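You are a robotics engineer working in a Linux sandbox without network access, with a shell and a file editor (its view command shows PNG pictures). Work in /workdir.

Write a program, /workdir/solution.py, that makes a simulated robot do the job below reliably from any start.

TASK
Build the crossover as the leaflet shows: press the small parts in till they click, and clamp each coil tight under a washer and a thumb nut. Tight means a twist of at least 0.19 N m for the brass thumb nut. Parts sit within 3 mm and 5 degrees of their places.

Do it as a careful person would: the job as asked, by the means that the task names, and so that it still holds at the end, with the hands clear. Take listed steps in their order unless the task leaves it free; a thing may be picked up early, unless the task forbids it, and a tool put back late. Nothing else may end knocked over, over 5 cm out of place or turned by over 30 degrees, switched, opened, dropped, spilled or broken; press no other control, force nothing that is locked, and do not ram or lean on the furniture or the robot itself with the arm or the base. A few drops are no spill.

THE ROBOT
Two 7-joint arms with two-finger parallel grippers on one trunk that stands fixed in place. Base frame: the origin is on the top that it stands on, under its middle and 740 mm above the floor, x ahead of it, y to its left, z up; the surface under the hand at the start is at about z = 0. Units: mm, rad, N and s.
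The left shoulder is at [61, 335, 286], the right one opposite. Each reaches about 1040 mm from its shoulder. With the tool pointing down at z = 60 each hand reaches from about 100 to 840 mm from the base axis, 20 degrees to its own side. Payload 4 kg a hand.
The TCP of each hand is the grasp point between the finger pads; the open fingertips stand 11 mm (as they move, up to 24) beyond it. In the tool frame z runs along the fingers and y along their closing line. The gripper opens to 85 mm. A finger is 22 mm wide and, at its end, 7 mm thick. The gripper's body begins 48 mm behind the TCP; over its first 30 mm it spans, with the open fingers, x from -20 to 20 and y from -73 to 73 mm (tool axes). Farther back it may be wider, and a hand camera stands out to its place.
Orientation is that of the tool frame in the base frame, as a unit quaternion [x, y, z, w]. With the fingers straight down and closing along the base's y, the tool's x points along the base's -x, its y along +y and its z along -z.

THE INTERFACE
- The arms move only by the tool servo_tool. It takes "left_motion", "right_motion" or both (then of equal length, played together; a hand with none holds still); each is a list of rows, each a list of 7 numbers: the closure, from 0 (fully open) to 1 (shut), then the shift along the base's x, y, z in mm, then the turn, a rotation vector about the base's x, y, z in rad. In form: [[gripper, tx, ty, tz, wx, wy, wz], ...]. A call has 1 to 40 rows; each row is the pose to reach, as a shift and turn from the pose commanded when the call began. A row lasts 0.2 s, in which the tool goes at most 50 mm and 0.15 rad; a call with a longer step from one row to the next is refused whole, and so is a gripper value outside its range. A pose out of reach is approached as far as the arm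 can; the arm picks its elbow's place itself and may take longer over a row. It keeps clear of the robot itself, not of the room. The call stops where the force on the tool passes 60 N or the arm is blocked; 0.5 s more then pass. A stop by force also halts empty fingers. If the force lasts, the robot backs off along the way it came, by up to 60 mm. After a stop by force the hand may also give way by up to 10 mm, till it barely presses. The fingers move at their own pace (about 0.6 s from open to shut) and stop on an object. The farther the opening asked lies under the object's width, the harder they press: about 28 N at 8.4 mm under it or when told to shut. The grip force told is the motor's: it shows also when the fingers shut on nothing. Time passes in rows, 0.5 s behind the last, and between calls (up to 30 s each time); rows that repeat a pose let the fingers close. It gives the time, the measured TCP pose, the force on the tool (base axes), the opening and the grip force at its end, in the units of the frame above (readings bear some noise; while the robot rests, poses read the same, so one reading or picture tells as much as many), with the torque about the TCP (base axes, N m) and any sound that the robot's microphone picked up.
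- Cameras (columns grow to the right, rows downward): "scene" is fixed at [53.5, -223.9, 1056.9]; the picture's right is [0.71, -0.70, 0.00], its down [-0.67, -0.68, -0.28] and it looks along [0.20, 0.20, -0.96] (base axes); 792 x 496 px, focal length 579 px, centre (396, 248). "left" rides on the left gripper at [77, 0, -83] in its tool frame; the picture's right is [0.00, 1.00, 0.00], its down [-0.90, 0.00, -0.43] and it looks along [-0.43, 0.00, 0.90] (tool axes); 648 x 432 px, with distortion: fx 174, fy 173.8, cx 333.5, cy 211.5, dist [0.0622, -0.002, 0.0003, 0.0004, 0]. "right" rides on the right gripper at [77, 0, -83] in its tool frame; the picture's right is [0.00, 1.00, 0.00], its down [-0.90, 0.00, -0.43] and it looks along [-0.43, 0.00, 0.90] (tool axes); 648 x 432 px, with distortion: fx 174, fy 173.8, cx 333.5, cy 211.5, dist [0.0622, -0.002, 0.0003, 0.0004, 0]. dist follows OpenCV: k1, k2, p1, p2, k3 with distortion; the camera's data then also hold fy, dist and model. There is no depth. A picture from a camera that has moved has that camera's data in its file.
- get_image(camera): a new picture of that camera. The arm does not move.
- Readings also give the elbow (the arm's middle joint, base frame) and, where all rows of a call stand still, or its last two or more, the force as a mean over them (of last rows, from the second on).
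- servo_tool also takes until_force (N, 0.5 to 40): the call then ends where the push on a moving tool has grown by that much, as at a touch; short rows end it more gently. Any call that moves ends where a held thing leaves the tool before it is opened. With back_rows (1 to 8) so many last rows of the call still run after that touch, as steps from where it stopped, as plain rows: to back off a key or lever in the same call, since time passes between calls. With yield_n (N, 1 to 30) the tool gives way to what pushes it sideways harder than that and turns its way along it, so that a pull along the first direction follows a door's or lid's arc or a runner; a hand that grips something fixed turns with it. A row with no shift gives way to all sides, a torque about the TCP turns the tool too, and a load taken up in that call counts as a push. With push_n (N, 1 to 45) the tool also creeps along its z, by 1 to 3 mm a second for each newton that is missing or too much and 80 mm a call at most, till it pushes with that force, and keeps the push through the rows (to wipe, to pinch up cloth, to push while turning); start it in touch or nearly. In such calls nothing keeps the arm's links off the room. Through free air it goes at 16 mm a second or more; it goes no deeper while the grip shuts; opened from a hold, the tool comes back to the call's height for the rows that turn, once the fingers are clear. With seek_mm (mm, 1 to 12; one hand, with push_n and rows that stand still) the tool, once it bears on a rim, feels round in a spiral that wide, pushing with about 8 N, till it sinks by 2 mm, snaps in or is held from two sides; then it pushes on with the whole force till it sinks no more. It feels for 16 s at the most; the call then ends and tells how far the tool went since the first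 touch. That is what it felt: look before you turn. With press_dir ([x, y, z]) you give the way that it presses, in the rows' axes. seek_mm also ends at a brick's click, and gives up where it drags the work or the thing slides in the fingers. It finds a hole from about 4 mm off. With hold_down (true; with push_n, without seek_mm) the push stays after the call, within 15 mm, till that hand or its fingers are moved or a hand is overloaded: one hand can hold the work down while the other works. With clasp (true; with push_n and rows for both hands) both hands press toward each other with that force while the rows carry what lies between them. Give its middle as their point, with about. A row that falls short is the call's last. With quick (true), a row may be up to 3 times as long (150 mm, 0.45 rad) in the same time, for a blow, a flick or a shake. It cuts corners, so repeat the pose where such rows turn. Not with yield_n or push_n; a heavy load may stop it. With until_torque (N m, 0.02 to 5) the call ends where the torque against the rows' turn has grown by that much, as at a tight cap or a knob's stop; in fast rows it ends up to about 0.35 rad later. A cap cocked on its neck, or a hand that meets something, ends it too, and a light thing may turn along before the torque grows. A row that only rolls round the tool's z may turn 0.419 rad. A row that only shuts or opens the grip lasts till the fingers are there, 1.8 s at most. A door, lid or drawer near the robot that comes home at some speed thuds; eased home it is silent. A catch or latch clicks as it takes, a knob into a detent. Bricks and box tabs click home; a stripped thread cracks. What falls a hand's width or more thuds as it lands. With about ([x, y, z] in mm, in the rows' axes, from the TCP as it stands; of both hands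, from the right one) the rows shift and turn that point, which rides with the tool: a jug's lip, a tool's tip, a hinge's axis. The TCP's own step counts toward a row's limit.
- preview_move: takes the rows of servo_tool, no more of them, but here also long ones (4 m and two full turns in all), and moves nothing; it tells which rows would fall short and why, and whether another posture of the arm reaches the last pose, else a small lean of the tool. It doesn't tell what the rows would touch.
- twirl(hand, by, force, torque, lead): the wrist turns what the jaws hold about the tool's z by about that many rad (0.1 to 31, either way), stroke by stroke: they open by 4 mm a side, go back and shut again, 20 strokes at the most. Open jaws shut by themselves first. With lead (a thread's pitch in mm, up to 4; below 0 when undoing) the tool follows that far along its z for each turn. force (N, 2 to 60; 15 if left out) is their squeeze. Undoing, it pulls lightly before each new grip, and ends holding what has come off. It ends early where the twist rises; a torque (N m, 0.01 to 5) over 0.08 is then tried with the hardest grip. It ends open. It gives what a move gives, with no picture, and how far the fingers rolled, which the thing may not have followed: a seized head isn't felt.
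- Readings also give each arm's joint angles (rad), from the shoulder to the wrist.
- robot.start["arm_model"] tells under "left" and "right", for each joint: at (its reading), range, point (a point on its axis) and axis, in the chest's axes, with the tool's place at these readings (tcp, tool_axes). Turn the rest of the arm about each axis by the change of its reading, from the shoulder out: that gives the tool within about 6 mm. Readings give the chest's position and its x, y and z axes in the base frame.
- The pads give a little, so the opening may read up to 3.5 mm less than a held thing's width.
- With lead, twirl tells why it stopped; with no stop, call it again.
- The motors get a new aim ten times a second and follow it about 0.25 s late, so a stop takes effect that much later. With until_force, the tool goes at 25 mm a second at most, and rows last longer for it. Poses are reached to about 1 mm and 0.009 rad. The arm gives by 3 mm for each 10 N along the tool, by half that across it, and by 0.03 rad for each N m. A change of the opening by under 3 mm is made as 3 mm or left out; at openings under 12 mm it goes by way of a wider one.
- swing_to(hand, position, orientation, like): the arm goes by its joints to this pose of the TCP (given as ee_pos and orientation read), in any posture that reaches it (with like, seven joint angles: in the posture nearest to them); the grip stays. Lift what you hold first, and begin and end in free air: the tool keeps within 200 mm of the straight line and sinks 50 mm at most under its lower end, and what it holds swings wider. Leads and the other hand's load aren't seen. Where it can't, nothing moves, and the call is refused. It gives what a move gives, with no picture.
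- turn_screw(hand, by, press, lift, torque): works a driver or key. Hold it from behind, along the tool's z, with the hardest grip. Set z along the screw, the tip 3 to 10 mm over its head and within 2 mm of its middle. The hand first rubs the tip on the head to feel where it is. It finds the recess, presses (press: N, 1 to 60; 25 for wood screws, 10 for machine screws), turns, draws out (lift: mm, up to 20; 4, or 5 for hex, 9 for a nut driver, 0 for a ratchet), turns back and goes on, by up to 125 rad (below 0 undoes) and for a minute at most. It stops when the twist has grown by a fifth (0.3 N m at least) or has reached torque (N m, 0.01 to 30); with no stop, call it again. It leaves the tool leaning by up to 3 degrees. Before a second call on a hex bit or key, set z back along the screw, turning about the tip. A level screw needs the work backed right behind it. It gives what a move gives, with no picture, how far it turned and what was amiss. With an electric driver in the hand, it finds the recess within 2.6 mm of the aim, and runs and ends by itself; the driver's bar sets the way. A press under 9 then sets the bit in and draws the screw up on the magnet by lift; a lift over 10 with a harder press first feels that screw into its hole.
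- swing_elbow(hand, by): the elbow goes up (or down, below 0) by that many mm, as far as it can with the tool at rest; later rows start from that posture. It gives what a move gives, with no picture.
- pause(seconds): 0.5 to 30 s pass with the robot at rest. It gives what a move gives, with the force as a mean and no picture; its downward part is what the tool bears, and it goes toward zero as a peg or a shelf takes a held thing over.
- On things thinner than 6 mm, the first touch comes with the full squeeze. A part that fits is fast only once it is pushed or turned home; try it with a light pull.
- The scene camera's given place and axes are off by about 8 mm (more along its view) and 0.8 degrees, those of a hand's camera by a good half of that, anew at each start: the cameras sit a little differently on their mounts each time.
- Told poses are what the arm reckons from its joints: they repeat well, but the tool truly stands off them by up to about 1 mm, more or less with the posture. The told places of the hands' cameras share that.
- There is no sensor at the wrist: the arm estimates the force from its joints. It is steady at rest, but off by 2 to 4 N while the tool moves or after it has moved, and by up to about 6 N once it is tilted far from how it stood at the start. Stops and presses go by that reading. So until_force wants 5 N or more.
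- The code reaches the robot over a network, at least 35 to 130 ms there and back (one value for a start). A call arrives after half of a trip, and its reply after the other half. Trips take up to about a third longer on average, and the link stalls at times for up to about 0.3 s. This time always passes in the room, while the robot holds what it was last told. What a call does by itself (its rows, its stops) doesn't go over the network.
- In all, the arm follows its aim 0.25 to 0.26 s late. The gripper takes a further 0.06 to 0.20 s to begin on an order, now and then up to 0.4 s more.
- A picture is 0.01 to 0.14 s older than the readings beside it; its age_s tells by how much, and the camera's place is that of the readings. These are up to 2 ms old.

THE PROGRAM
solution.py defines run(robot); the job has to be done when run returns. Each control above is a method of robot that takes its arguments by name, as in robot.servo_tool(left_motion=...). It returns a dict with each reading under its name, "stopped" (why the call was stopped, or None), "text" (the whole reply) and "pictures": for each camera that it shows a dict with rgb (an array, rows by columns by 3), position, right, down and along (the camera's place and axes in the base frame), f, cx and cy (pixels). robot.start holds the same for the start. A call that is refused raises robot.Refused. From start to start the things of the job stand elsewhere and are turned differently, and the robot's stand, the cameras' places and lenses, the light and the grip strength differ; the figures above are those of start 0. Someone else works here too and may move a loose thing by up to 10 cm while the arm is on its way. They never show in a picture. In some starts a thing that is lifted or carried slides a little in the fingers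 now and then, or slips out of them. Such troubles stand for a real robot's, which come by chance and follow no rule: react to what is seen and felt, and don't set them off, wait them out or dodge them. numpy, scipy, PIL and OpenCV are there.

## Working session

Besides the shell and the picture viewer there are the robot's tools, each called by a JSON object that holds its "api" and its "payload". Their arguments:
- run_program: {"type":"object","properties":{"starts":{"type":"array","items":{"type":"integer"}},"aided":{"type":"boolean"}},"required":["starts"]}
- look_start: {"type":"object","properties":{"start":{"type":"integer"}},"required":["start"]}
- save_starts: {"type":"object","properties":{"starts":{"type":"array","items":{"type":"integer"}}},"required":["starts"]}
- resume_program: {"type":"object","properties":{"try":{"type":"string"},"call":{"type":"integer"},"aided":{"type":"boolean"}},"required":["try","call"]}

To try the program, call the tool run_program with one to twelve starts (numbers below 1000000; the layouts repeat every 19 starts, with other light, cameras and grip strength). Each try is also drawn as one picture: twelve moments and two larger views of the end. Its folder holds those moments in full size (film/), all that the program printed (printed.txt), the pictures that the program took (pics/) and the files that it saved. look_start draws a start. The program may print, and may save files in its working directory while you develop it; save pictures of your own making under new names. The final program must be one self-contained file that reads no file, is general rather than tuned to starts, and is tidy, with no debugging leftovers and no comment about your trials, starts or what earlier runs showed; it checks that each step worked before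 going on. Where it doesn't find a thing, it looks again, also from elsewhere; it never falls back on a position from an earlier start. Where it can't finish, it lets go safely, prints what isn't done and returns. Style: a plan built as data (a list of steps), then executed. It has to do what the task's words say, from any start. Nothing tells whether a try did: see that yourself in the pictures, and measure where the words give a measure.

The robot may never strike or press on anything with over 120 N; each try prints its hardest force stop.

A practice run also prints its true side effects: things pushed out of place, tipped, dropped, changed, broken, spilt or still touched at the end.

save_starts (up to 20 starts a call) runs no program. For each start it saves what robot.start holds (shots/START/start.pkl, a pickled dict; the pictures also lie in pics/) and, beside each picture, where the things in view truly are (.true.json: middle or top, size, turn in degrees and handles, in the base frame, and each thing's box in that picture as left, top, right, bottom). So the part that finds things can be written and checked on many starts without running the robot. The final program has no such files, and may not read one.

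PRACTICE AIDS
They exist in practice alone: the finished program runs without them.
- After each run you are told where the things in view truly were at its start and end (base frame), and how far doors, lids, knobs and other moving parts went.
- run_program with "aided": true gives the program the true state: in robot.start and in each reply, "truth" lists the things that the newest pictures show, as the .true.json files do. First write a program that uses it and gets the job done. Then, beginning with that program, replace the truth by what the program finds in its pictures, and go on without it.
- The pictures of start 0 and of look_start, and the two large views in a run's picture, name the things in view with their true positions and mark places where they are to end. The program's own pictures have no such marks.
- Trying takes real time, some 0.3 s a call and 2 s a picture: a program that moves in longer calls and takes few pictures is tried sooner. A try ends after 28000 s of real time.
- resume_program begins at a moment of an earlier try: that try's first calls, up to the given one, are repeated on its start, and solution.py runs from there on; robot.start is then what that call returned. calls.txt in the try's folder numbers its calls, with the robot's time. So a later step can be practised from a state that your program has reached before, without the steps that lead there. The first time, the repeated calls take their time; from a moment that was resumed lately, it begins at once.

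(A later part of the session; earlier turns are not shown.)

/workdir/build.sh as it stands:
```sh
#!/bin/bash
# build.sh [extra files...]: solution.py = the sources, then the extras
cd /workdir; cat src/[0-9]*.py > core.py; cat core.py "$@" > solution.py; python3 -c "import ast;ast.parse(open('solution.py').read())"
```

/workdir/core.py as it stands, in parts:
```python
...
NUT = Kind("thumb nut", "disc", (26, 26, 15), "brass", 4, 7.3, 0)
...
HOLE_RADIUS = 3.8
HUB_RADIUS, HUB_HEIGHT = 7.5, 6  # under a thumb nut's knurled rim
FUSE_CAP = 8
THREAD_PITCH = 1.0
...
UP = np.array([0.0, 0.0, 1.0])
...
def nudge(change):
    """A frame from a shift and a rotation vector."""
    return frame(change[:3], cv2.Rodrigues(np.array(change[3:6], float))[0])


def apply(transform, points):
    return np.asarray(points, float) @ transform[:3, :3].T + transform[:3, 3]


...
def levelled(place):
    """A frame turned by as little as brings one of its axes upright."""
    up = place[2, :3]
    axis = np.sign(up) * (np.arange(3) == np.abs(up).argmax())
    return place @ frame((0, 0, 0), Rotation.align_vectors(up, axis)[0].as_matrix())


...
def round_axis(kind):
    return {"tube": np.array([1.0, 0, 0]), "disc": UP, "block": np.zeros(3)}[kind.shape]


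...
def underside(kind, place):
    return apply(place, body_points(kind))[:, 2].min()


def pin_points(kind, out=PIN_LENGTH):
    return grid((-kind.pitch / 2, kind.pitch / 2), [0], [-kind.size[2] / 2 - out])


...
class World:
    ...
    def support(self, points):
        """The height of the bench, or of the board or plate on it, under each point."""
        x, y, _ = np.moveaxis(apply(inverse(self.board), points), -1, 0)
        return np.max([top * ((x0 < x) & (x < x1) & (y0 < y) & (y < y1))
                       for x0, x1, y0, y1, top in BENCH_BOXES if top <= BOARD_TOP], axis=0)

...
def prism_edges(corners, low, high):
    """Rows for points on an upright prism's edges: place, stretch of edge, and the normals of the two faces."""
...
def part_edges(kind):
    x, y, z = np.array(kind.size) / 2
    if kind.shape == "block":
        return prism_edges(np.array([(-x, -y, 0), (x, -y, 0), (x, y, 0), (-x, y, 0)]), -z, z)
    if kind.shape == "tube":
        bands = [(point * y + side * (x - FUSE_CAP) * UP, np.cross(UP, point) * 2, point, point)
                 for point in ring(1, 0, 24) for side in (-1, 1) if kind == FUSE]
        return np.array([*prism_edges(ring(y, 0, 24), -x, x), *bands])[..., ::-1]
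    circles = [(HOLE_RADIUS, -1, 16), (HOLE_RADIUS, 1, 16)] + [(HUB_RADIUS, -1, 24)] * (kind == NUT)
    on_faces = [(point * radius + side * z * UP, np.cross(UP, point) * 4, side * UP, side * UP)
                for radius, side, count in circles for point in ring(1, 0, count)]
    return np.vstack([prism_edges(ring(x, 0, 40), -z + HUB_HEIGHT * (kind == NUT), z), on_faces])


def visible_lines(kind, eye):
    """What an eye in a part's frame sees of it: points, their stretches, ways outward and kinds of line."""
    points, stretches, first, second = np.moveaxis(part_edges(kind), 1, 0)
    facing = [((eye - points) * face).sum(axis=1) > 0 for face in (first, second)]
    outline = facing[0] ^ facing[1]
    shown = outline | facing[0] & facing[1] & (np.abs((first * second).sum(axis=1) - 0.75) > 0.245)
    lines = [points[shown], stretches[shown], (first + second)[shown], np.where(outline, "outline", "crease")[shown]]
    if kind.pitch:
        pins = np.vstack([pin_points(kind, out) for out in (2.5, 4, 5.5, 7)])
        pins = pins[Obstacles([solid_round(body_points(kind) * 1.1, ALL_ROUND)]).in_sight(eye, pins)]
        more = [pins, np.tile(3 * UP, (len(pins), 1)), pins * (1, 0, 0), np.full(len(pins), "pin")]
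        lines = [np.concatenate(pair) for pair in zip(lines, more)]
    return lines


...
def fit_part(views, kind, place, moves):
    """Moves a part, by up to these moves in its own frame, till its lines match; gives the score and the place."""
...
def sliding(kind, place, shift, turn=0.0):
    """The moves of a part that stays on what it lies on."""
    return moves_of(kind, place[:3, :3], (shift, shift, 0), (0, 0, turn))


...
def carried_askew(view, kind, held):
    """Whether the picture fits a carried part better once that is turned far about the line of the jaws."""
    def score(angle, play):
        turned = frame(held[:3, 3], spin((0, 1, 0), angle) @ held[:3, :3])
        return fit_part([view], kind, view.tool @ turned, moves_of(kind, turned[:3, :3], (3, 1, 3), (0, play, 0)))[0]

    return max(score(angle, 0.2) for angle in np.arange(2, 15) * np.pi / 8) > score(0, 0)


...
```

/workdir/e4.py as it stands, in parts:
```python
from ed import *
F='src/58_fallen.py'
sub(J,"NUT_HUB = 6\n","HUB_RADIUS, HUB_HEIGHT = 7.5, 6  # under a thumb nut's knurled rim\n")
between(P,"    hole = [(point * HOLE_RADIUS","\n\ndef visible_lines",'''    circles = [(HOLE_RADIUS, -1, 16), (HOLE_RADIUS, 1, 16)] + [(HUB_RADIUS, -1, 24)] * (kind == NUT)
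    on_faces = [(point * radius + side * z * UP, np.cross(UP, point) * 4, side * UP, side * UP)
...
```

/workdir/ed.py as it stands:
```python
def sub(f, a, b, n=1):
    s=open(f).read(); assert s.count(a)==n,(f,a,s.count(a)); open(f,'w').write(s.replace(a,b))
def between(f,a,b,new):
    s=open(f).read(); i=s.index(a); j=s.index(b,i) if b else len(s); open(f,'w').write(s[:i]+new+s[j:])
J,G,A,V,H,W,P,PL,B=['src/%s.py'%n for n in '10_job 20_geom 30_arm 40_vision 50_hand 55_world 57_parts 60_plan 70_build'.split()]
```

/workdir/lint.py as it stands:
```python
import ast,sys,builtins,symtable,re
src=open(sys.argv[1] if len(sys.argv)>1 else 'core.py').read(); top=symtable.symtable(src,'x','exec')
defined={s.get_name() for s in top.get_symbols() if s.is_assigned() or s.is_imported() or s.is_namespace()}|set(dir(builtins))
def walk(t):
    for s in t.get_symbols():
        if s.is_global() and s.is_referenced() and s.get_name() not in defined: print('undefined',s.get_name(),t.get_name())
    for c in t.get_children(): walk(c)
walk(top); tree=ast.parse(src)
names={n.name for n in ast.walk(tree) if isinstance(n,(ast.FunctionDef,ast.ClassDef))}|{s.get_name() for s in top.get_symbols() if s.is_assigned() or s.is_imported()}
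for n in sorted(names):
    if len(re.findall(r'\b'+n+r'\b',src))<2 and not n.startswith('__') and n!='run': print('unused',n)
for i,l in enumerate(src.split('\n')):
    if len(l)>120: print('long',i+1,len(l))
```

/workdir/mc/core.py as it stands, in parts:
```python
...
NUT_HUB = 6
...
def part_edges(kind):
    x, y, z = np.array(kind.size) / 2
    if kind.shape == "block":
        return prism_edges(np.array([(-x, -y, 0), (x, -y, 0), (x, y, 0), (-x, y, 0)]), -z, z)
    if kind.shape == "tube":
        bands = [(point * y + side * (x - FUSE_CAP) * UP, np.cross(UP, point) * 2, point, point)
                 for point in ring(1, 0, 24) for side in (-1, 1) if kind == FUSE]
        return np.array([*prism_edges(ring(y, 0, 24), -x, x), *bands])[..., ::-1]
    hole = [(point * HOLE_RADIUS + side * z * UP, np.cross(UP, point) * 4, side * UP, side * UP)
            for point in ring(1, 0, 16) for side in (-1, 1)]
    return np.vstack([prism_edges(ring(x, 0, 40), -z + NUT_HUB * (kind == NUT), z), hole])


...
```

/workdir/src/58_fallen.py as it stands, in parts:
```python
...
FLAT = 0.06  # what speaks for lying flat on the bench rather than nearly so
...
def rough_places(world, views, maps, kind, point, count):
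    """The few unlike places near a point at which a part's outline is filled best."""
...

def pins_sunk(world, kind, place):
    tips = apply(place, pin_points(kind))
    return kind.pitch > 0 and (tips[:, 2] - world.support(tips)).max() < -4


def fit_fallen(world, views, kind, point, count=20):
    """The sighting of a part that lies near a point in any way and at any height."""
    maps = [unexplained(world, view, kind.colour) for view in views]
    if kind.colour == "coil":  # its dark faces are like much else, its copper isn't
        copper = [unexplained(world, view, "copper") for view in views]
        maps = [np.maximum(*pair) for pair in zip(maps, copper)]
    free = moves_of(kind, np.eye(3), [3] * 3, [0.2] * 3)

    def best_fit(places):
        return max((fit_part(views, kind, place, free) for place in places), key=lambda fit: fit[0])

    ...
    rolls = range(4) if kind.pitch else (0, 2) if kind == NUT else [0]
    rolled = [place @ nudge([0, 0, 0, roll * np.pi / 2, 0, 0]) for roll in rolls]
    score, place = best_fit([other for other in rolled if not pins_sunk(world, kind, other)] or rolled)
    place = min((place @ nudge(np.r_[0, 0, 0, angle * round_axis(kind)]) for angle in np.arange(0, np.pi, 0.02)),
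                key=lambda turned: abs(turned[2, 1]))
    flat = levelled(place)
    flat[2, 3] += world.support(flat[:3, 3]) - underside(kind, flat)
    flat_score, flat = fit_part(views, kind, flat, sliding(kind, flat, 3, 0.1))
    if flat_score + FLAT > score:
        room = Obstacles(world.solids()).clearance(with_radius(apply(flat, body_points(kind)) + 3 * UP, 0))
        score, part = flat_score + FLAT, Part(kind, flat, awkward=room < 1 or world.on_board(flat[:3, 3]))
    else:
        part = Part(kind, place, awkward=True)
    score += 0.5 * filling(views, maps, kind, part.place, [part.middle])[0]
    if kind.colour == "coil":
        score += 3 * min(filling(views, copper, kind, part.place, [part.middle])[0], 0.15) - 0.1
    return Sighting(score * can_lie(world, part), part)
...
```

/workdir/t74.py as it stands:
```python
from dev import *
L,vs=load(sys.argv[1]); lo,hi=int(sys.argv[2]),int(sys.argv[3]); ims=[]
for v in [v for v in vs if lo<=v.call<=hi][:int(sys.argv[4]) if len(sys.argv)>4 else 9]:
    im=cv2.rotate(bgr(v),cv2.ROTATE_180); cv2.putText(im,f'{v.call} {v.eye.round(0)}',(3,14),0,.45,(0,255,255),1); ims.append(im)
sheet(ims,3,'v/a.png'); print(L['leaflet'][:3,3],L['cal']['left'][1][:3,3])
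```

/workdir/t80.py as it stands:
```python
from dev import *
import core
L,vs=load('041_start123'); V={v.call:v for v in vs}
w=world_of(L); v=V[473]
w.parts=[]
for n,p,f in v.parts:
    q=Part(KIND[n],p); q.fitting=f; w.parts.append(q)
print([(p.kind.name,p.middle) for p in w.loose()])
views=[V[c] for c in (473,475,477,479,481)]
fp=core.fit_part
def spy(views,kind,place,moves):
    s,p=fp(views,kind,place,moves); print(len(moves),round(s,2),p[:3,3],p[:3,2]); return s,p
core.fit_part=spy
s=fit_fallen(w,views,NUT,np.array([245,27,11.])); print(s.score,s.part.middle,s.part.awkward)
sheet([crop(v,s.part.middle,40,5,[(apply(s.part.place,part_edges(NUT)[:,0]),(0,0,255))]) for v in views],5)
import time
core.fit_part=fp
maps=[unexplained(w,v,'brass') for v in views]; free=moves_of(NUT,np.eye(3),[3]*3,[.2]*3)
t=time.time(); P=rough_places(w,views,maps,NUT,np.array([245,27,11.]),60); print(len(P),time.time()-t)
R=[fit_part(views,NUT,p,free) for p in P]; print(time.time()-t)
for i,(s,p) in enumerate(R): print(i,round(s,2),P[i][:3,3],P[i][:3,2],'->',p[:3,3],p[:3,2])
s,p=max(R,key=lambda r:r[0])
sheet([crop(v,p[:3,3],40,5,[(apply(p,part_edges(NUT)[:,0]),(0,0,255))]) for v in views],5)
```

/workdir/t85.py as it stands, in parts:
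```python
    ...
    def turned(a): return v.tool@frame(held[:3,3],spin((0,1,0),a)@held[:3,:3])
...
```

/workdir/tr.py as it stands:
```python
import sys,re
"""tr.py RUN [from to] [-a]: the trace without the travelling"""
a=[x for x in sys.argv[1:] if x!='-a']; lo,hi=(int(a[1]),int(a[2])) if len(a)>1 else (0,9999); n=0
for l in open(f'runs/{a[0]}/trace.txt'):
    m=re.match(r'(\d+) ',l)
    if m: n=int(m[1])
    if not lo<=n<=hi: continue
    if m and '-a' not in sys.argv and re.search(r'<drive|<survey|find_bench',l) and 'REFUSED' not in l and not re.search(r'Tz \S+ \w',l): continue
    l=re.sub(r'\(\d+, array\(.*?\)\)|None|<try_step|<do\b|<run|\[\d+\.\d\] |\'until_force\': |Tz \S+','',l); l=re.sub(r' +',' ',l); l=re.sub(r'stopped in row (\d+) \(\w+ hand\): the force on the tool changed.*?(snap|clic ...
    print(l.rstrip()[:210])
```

```bash
cd /workdir && export OPENBLAS_NUM_THREADS=1 && cat > e8.py <<'E'
from ed import *
F='src/58_fallen.py'
sub(J,"HUB_RADIUS, HUB_HEIGHT = 7.5, 6  # under a thumb nut's knurled rim\n","NUT_HUB = 6\n")
between(P,"    circles = [(HOLE_RADIUS","\n\ndef visible_lines",'''    hole = [(point * HOLE_RADIUS + side * z * UP, np.cross(UP, point) * 4, side * UP, side * UP)
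            for point in ring(1, 0, 16) for side in (-1, 1)]
    return np.vstack([prism_edges(ring(x, 0, 40), -z + NUT_HUB * (kind == NUT), z), hole])
''')
sub(P,"> score(0, 0)\n","> score(0, 0) + 0.03\n")
between(F,"def pins_sunk(","def fit_fallen(",'''def ways_up(world, kind, place):
    """The places with the same outline: a part rolled about its length, but not with its pins in the bench."""
    rolls = range(4) if kind.pitch else (0, 2) if kind == NUT else [0]
    places = [place @ nudge([0, 0, 0, roll * np.pi / 2, 0, 0]) for roll in rolls]
    tips = [apply(other, pin_points(kind)) for other in places]
    return [other for other, points in zip(places, tips)
            if not kind.pitch or (points[:, 2] - world.support(points)).max() > -4] or places


def fit_flat(world, views, kind, place):
    """The score and the place of the best fit that lies flat on what is under it."""
    flat = levelled(place)
    flat[2, 3] += world.support(flat[:3, 3]) - underside(kind, flat)
    return fit_part(views, kind, flat, sliding(kind, flat, 3, 0.1))


''')
between(F,"    def best_fit(places):","    if flat_score + FLAT",'''    def best(fits):
        return max(fits, key=lambda fit: fit[0])

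    _, place = best(fit_part(views, kind, rough, free) for rough in rough_places(world, views, maps, kind, point, count))
    score, place = best(fit_part(views, kind, other, free) for other in ways_up(world, kind, place))
    place = min((place @ nudge(np.r_[0, 0, 0, angle * round_axis(kind)]) for angle in np.arange(0, np.pi, 0.02)),
                key=lambda turned: abs(turned[2, 1]))
    flat_score, flat = best(fit_flat(world, views, kind, other) for other in ways_up(world, kind, place))
''')
E
PYTHONPATH=. python3 e8.py && ./build.sh && python3 lint.py; (timeout 560 python3 t60.py 0 3 4 6 7 12 13 > v/n0.txt 2>&1 & timeout 560 python3 t60.py 1 3 4 6 7 12 13 > v/n1.txt 2>&1; wait); cat v/n0.txt v/n1.txt | sort -k2,2n | cut -c1-130; sed -i '/^import time/,$d' t80.py; python3 t80.py | tail -1
```

```text
long 1305 121
70 3 resistor [-75. 123.   6.] 55 [*-] 1.38 off 0.8 tilt 90/90 ['0.33'] 32s
71 3 resistor [129.   9.  16.] 32 [**] 1.29a off 0.6 tilt 87/86  19s
72 3 resistor [58. 64. 18.] 69 [*-] 1.34a off 1.0 tilt 90/90 ['0.00'] 23s
73 3 resistor [-213.   93.    7.] 77 [*-] 1.39 off 0.8 tilt 90/90 ['0.00'] 26s
74 3 resistor [178. -45.  14.] 41 [**] 1.44a off 0.5 tilt 79/77  16s
75 3 resistor [-79.  12.  19.] 17 [**-] 1.30a off 0.8 tilt 90/90 ['0.00'] 23s
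70 4 resistor [-32. 130.  10.] 72 [*] 1.27 off 1.1 tilt 180/180  17s
71 4 resistor [  3. -55.  18.] 5 [*-] 1.33a off 0.5 tilt 90/90 ['0.44'] 23s
72 4 resistor [ 66. -34.  22.] 37 [*] 1.05a off 0.6 tilt 180/180  14s
73 4 resistor [168.  44.  12.] 63 [**] 1.28a off 1.2 tilt 85/82  19s
74 4 resistor [-206.   16.   11.] 71 [*] 1.18 off 0.9 tilt 180/180  18s
75 4 resistor [ 87. -31.  19.] 19 [*--] 1.33a off 1.2 tilt 90/90 ['0.00', '0.29'] 25s
70 6 terminal  [ 26. 116.  13.] 136 [*] 1.23 off 1.0 tilt 90/90  6s
71 6 terminal  [ 41. 127.   7.] 64 [*] 1.28 off 1.2 tilt 90/90  7s
72 6 terminal  [-65. -44.  25.] 51 [*] 0.98a off 0.8 tilt 90/90  6s
73 6 terminal  [151. -30.   8.] 78 [*] 1.32 off 0.7 tilt 90/90  6s
74 6 terminal  [ 58. 109.  13.] 30 [*] 1.14 off 0.6 tilt 180/180  7s
70 7 terminal  [109.   5.  24.] 13 [*] 1.03a off 0.3 tilt 15/17  8s
71 7 terminal  [  11. -109.   12.] 34 [*] 0.96 off 0.2 tilt 180/180  6s
72 7 terminal  [-188.   59.   12.] 97 [*] 1.12 off 0.9 tilt 180/180  8s
73 7 terminal  [-104.   44.   20.] 13 [*] 1.20a off 0.8 tilt 90/90  7s
75 7 terminal  [ 53. -36.  26.] 47 [*] 0.83a off 3.5 tilt 4/58  6s
70 12 thumb nut [ -36. -178.    7.] 108 [*] 1.04 off 0.7 tilt 180/180  3s
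71 12 thumb nut [-106.    3.   19.] 26 [*] 0.98a off 0.5 tilt 180/180  4s
72 12 thumb nut [-163.  -30.    7.] 47 [*] 0.90 off 1.1 tilt 0/0  3s
73 12 thumb nut [ 71. 122.   8.] 57 [*] 0.98 off 0.9 tilt 180/180  4s
74 12 thumb nut [-35.  82.  20.] 5 [*] 0.92a off 0.6 tilt 0/0  3s
75 12 thumb nut [162. -42.   8.] 44 [*] 1.00 off 0.7 tilt 180/180  3s
70 13 thumb nut [115.  74.  19.] 3 [*] 0.91a off 1.3 tilt 180/180  5s
72 13 thumb nut [  -2. -161.    7.] 81 [*] 0.81 off 1.1 tilt 180/180  3s
73 13 thumb nut [50. 14. 20.] 33 [*] 0.98a off 1.0 tilt 180/180  4s
74 13 thumb nut [-1. 10. 24.] 24 [*] 0.83a off 4.5 tilt 0/180  3s
75 13 thumb nut [ 55. 124.   9.] 31 [*] 0.91a off 1.7 tilt 0/16  5s
0.8720875538944104 [246.15  27.7   12.31] True
```

```bash
cd /workdir && cat > e9.py <<'E'
from ed import *
F='src/58_fallen.py'
sub(F,"""    _, place = best(fit_part(views, kind, rough, free) for rough in rough_places(world, views, maps, kind, point, count))
""","""    starts = rough_places(world, views, maps, kind, point, count)
    _, place = best(fit_part(views, kind, start, free) for start in starts)
""")
E
PYTHONPATH=. python3 e9.py && ./build.sh && python3 lint.py; python3 tr.py 041_start123 505 640 | cut -c1-210 | head -70; grep -n -A400 -- '^-- 12' runs/033_start71/trace.txt | grep -E 'pick|TROUBLE|INSPECT|-- ' | head -20
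```

```text
 UPDATE 5 1.6s 204MB [] {'thumb nut': 1}
 LEADS thumb nut [[-107.0, 1.0, 15.0], [61.0, 19.0, 25.0]] 2s
 INSPECT thumb nut 5 0.97 awk [-107. 1. 20.] [-0. -0. -1.] 1s
 pick right at [341. 177. 20.] yaw/tilt [-3.28 0.6 ] w 26 gap -1.2 rank -7.4 rest [210. 30.]
 UPDATE 1 0.6s 204MB []
529 977.5 r go<pick<make_move -> [345.3 176.9 74.4 3. 0.6 0. ] j7 -0.8 w 31.5 F [0.8, 1.5, 0.6]
530 979.7 r feel_to<pick {10} -> [346. 177.1 49.4 3. 0.6 0. ] j7 -0.8 w 31.5 F [0.4, 1.1, 6.0]
531 980.4 r feel_to<pick<make_move -> [346. 177. 49.4 3. 0.6 0. ] j7 -0.8 w 31.5 F [0.1, 1.6, 2.1]
532 981.1 r feel_to<pick {10} -> [346.2 177.1 49.2 3. 0.6 0. ] j7 -0.8 w 31.5 F [0.6, 2.0, 5.4]
533 981.9 r feel_to<pick<make_move -> [346.3 177. 49.2 3. 0.6 0. ] j7 -0.8 w 31.5 F [0.1, 2.0, 2.0]
TROUBLE the fingers met something on the way down to the thumb nut
534 983.4 r rise<free_hands -> [346.3 176.4 105. 3. 0.6 0. ] j7 -0.9 w 31.5 F [0.2, 0.9, 0.4]
 UPDATE 5 1.3s 204MB [] {'thumb nut': 1}
 LEADS thumb nut [[-107.0, 1.0, 20.0]] 2s
 INSPECT thumb nut 5 0.95 awk [-107. 1. 20.] [ 0. 0. -1.] 1s
 pick left at [341. 177. 20.] yaw/tilt [-3.46 0.6 ] w 26 gap -1.3 rank -6.5 rest [210. 30.]
 UPDATE 1 0.6s 204MB []
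552 1042.7 l go<pick<make_move -> [348.7 174.3 74.4 2.82 0.6 0. ] j7 -0.1 w 31.3 F [-1.9, -0.1, -0.7]
553 1045.0 l feel_to<pick {10} -> [348.4 174.3 49.9 2.82 0.6 0. ] j7 -0.1 w 31.3 F [-2.8, -1.1, 0.3] TOUCH
554 1045.7 l feel_to<pick {10} -> [349.8 174.6 48.7 2.83 0.61 0. ] j7 -0.1 w 31.5 F [-1.5, -2.8, 5.5]
555 1046.5 l feel_to<pick<make_move -> [349.8 174.6 48.8 2.83 0.61 -0. ] j7 -0.1 w 31.3 F [-2.7, -2.3, 0.3]
TROUBLE the fingers met something on the way down to the thumb nut
556 1048.0 l rise<free_hands -> [350. 174.9 105.3 2.83 0.6 -0. ] j7 -0.1 w 31.3 F [-3.1, -0.1, 0.2]
558 1054.1 l set_opening<look_over<look_round<searches -> [280.7 145.1 104.9 -2.65 -0.1 -0. ] j7 -1.4 w 85.3 F [0.3, 0.9, -0.9]
 UPDATE 5 1.3s 204MB [] {'thumb nut': 1}
 LEADS thumb nut [[-106.0, 1.0, 20.0]] 1s
 INSPECT thumb nut 5 0.99 awk [-107. 1. 20.] [-0. -0. -1.] 1s
 pick right at [341. 177. 20.] yaw/tilt [0.02 0.6 ] w 26 gap -1.2 rank -7.3 rest [210. 30.]
 UPDATE 1 0.6s 204MB []
575 1107.3 r go<pick<make_move -> [329.4 176.2 74.5 0.02 0.6 -0. ] j7 1.1 w 40.3 F [1.4, -0.8, 2.1]
576 1109.3 r feel_to<pick {10} -> [329.2 176.9 46.6 0.02 0.6 -0. ] j7 1.0 w 40.7 F [2.3, -1.8, 3.2]
577 1110.4 r set_opening<grips<pick -> [328.3 178.2 48.8 0.02 0.6 0. ] j7 1.0 w 0.0 F [0.4, -0.6, 6.0]
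578 1111.5 r set_opening<pick<make_move -> [329.7 176.8 46.3 0.02 0.6 0. ] j7 1.0 w 39.9 F [2.1, -1.0, 2.2]
TROUBLE the fingers didn't get the thumb nut squarely
579 1113.1 r rise<free_hands -> [329.9 176.8 104.9 0.02 0.6 0. ] j7 1.1 w 39.9 F [1.4, -1.2, 1.3]
 UPDATE 5 1.3s 204MB [] {'thumb nut': 1}
 LEADS thumb nut [[-109.0, 6.0, 20.0]] 2s
 INSPECT thumb nut 5 0.93 awk [-109. 6. 20.] [-0. 0. -1.] 1s
 pick left at [345. 180. 20.] yaw/tilt [-1.49 0.75] w 26 gap 0.9 rank -4.9 rest [210. 30.]
 UPDATE 1 0.6s 204MB []
598 1174.7 l go<pick<make_move -> [344. 198.7 73.2 -1.49 0.75 -0. ] j7 -0.1 w 31.3 F [0.5, -0.4, -0.4]
599 1176.6 l feel_to<pick {10} -> [343.8 198.8 44.8 -1.49 0.75 -0. ] j7 0.1 w 31.3 F [1.8, 0.0, -1.3]
600 1177.8 l set_opening<grips<pick -> [343.7 198.7 45.1 -1.49 0.75 -0. ] j7 0.1 w 0.0 F [1.1, -0.7, -2.1]
601 1178.9 l set_opening<pick<make_move -> [343.7 198.8 45.1 -1.49 0.75 -0. ] j7 0.1 w 30.9 F [1.2, -0.8, -2.2]
TROUBLE the fingers didn't get the thumb nut squarely
602 1180.5 l rise<free_hands<stand_clear -> [343.5 199.2 105.7 -1.49 0.75 -0. ] j7 -0.2 w 30.9 F [0.4, 0.6, -1.1]
1740:-- 12 thumb nut t=4121 view 453 call 1870
1742-   pick left at [470. 285.   8.] yaw/tilt [-4.71  0.  ] w 26 gap 7.0 rank 4.9 rest None
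1743-1872 4124.5 [1.2] l set_opening<drive<pick (1, array([0.53, 0.  , 0.  , 0.  , 0.  , 0.  , 0.  ]))  -> [434.5   38.6  105.2    2.76   0.     0.  ] j7 -0.3 w 39.6 F [1.2, 0.8, -2.1] Tz 0.31   
1744-1873 4130.2 [2.9] l swing<drive<pick<make_move None  -> [469.4  285.2   94.5    1.58  -0.    -0.  ] j7 1.4 w 39.6 F [1.8, 0.3, -1.7] Tz 0.15   
1745-1874 4131.2 [0.5] l go<drive<pick (2, array([  0.53,   0.  ,   0.  , -30.54,   0.  ,   0.  ,   0.  ]))  -> [470.   285.1   63.5    1.58  -0.     0.  ] j7 1.4 w 39.6 F [1.2, 1.4, -1.3] Tz 0.25   
1747-1876 4132.8 [0.7] l go<pick<make_move (1, array([ 0.53,  1.54,  1.8 , -8.  ,  0.  ,  0.  ,  0.  ]))  -> [470.9  286.4   56.2    1.58  -0.     0.  ] j7 1.4 w 39.6 F [0.9, 1.4, -1.1] Tz 0.34   
1748-1877 4134.8 [1.3] l feel_to<pick (7, array([  0.53,   0.  ,   0.  , -28.  ,   0.  ,   0.  ,   0.  ])) {'until_force': 10} -> [470.8  286.8   27.     1.58  -0.     0.  ] j7 1.4 w 39.6 F [1.9, 2.1, 0.8] Tz 0.3   
1749-1878 4136.4 [1.4] l set_opening<grips<pick (1, array([1., 0., 0., 0., 0., 0., 0.]))  -> [470.8  286.7   28.2    1.58  -0.     0.  ] j7 1.4 w 26.0 F [1.7, 2.0, -0.2] Tz 0.34   
1750-1879 4137.9 [1.7] l rise<pick<make_move (4, array([ 1.  , -0.31,  0.23, 36.48, -0.  , -0.  ,  0.  ]))  -> [470.4  286.4   64.8    1.58  -0.    -0.  ] j7 1.4 w 26.0 F [2.0, 2.2, -1.8] Tz 0.3   
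1756-TROUBLE the thumb nut slipped out of the fingers
1770-    INSPECT thumb nut 5 0.88 awk [-106.    3.   19.] [-0.  0. -1.] true[-0.1  0.3 -0.5] tilt 180 1s
1771-   pick right at [392. 226.  20.] yaw/tilt [-3.53  0.6 ] w 26 gap -1.6 rank -7.5 rest [221.  -1.]
1772-1905 4192.2 [13.0] l swing<drive<park<pick None  -> [309.3  643.   334.6   -2.24  -0.    -0.  ] j7 0.0 w 85.2 F [1.9, 1.1, -1.3] Tz 0.3   
1773-1906 4193.2 [0.6] r set_opening<drive<pick (1, array([0.64, 0.  , 0.  , 0.  , 0.  , 0.  , 0.  ]))  -> [ 310.8  -642.7   334.3     2.24   -0.     -0.  ] j7 0.0 w 31.6 F [2.4, 0.6, 0.9] Tz 0.01   
1774-1907 4196.2 [1.5] r swing<drive<pick<make_move None  -> [ 359.8  -343.9   229.2     2.55    0.      0.  ] j7 -0.5 w 31.6 F [2.1, -1.1, 0.1] Tz 0.04   
1775-1908 4199.0 [1.4] r swing<drive<pick<make_move None  -> [505.   -77.3  201.2    2.58   0.3   -0.07] j7 -0.8 w 31.6 F [2.2, -0.3, -0.1] Tz 0.04   
1776-1909 4201.6 [1.5] r swing<drive<pick<make_move None  -> [399.6  223.1   97.4    2.75   0.6   -0.  ] j7 -1.1 w 31.6 F [0.3, -0.1, 0.2] Tz 0.01   
1777-1910 4202.4 [0.6] r go<drive<pick (1, array([  0.64,   0.  ,   0.  , -15.16,   0.  ,   0.  ,   0.  ]))  -> [399.6  223.4   82.4    2.75   0.6   -0.  ] j7 -1.1 w 31.6 F [2.0, 0.2, -0.5] Tz 0.13   
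1779-1912 4204.0 [0.6] r go<pick<make_move (1, array([ 0.64,  0.  , -0.  , -8.  ,  0.  ,  0.  ,  0.  ]))  -> [399.2  222.8   73.9    2.75   0.6   -0.  ] j7 -1.1 w 31.6 F [3.8, 0.7, 0.3] Tz -0.14   
1780-1913 4206.0 [2.9] r feel_to<pick (7, array([  0.64,   0.  ,   0.  , -28.  ,   0.  ,   0.  ,   0.  ])) {'until_force': 10} -> [399.6  223.3   50.2    2.75   0.6   -0.  ] j7 -1.1 w 31.6 F [3.1, -0.5, 3.6] Tz 0.26   
```

```bash
cd /workdir && grep -A700 -- '^-- 12' runs/033_start71/trace.txt | grep -E '^   pick|TROUBLE|INSPECT|^-- ' | head -30 | cut -c1-150; for r in runs/033_start*/trace.txt runs/031_start*/trace.txt; do echo $r $(grep -o 'gap -[0-9.]*' $r | tr '\n' ' ') $(grep -c 'no safe way' $r); done; python3 t74.py 041_start123 580 600 8
```

```text
-- 12 thumb nut t=4121 view 453 call 1870
   pick left at [470. 285.   8.] yaw/tilt [-4.71  0.  ] w 26 gap 7.0 rank 4.9 rest None
TROUBLE the thumb nut slipped out of the fingers
    INSPECT thumb nut 5 0.88 awk [-106.    3.   19.] [-0.  0. -1.] true[-0.1  0.3 -0.5] tilt 180 1s
   pick right at [392. 226.  20.] yaw/tilt [-3.53  0.6 ] w 26 gap -1.6 rank -7.5 rest [221.  -1.]
TROUBLE the fingers met something on the way down to the thumb nut
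    INSPECT thumb nut 5 0.94 awk [-106.    2.   19.] [ 0.  0. -1.] true[-0.1  0.6 -0.5] tilt 180 1s
   pick left at [392. 226.  20.] yaw/tilt [-3.6  0.6] w 26 gap -1.2 rank -7.2 rest [221.  -1.]
TROUBLE the fingers met something on the way down to the thumb nut
    INSPECT thumb nut 5 0.88 awk [-106.    3.   19.] [ 0.  0. -1.] true[ 0.1  0.2 -0.5] tilt 180 1s
   pick right at [392. 226.  20.] yaw/tilt [-3.63  0.75] w 26 gap -1.6 rank -7.6 rest [221.  -1.]
TROUBLE the fingers met something on the way down to the thumb nut
    INSPECT thumb nut 5 0.95 awk [-106.    2.   19.] [ 0.  0. -1.] true[-0.1  0.5 -0.5] tilt 180 1s
   pick left at [392. 226.  20.] yaw/tilt [-3.59  0.75] w 26 gap -1.6 rank -7.7 rest [221.  -1.]
TROUBLE the fingers met something on the way down to the thumb nut
    INSPECT thumb nut 5 0.89 awk [-106.    3.   19.] [-0. -0. -1.] true[ 0.3  0.3 -0.5] tilt 180 1s
   pick right at [392. 226.  20.] yaw/tilt [-0.02  0.6 ] w 26 gap -1.9 rank -7.6 rest [221.  -1.]
TROUBLE the fingers met something on the way down to the thumb nut
-- 13 thumb nut t=4444 view 489 call 2011
    INSPECT thumb nut 5 0.97 awk [-106.    2.   19.] [ 0. -0. -1.] true[ 0.   0.4 -0.5] tilt 180 1s
   pick right at [392. 226.  20.] yaw/tilt [-3.45  0.6 ] w 26 gap -1.6 rank -7.5 rest [221.  -1.]
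TROUBLE the fingers met something on the way down to the thumb nut
    INSPECT thumb nut 5 0.97 awk [-106.    2.   19.] [-0. -0. -1.] true[-0.1  0.5 -0.5] tilt 180 1s
   pick left at [392. 226.  19.] yaw/tilt [-4.6  -0.92] w 26 gap -0.4 rank -7.4 rest [221.  -1.]
TROUBLE the fingers didn't get the thumb nut squarely
    INSPECT thumb nut 5 0.93 awk [-100.    2.   19.] [-0.  0. -1.] true[ 0.8 -0.1 -0.4] tilt 180 1s
   pick right at [391. 221.  20.] yaw/tilt [-3.07 -0.92] w 26 gap -1.3 rank -8.0 rest [221.  -1.]
TROUBLE the fingers met something on the way down to the thumb nut
    INSPECT thumb nut 5 0.92 awk [-101.    1.   19.] [ 0. -0. -1.] true[-0.3  1.2 -0.5] tilt 180 1s
   pick right at [390. 221.  20.] yaw/tilt [-2.92 -0.92] w 26 gap -1.3 rank -10.3 rest [221.  -1.]
runs/033_start70/trace.txt 1
runs/033_start71/trace.txt gap -1.6 gap -1.2 gap -1.6 gap -1.6 gap -1.9 gap -1.6 gap -0.4 gap -1.3 gap -1.3 gap -1.7 gap -2.0 0
runs/033_start72/trace.txt 0
runs/033_start73/trace.txt 0
runs/033_start74/trace.txt 5
runs/033_start75/trace.txt 0
runs/031_start54/trace.txt 0
runs/031_start55/trace.txt 0
runs/031_start56/trace.txt 5
runs/031_start57/trace.txt 0
runs/031_start58/trace.txt 0
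runs/031_start59/trace.txt 0
runs/031_start60/trace.txt 0
runs/031_start61/trace.txt 0
runs/031_start62/trace.txt 0
runs/031_start63/trace.txt 0
runs/031_start64/trace.txt 0
runs/031_start65/trace.txt 0
[594.45  46.9   -0.06] [339.89  70.21  -0.06]
```

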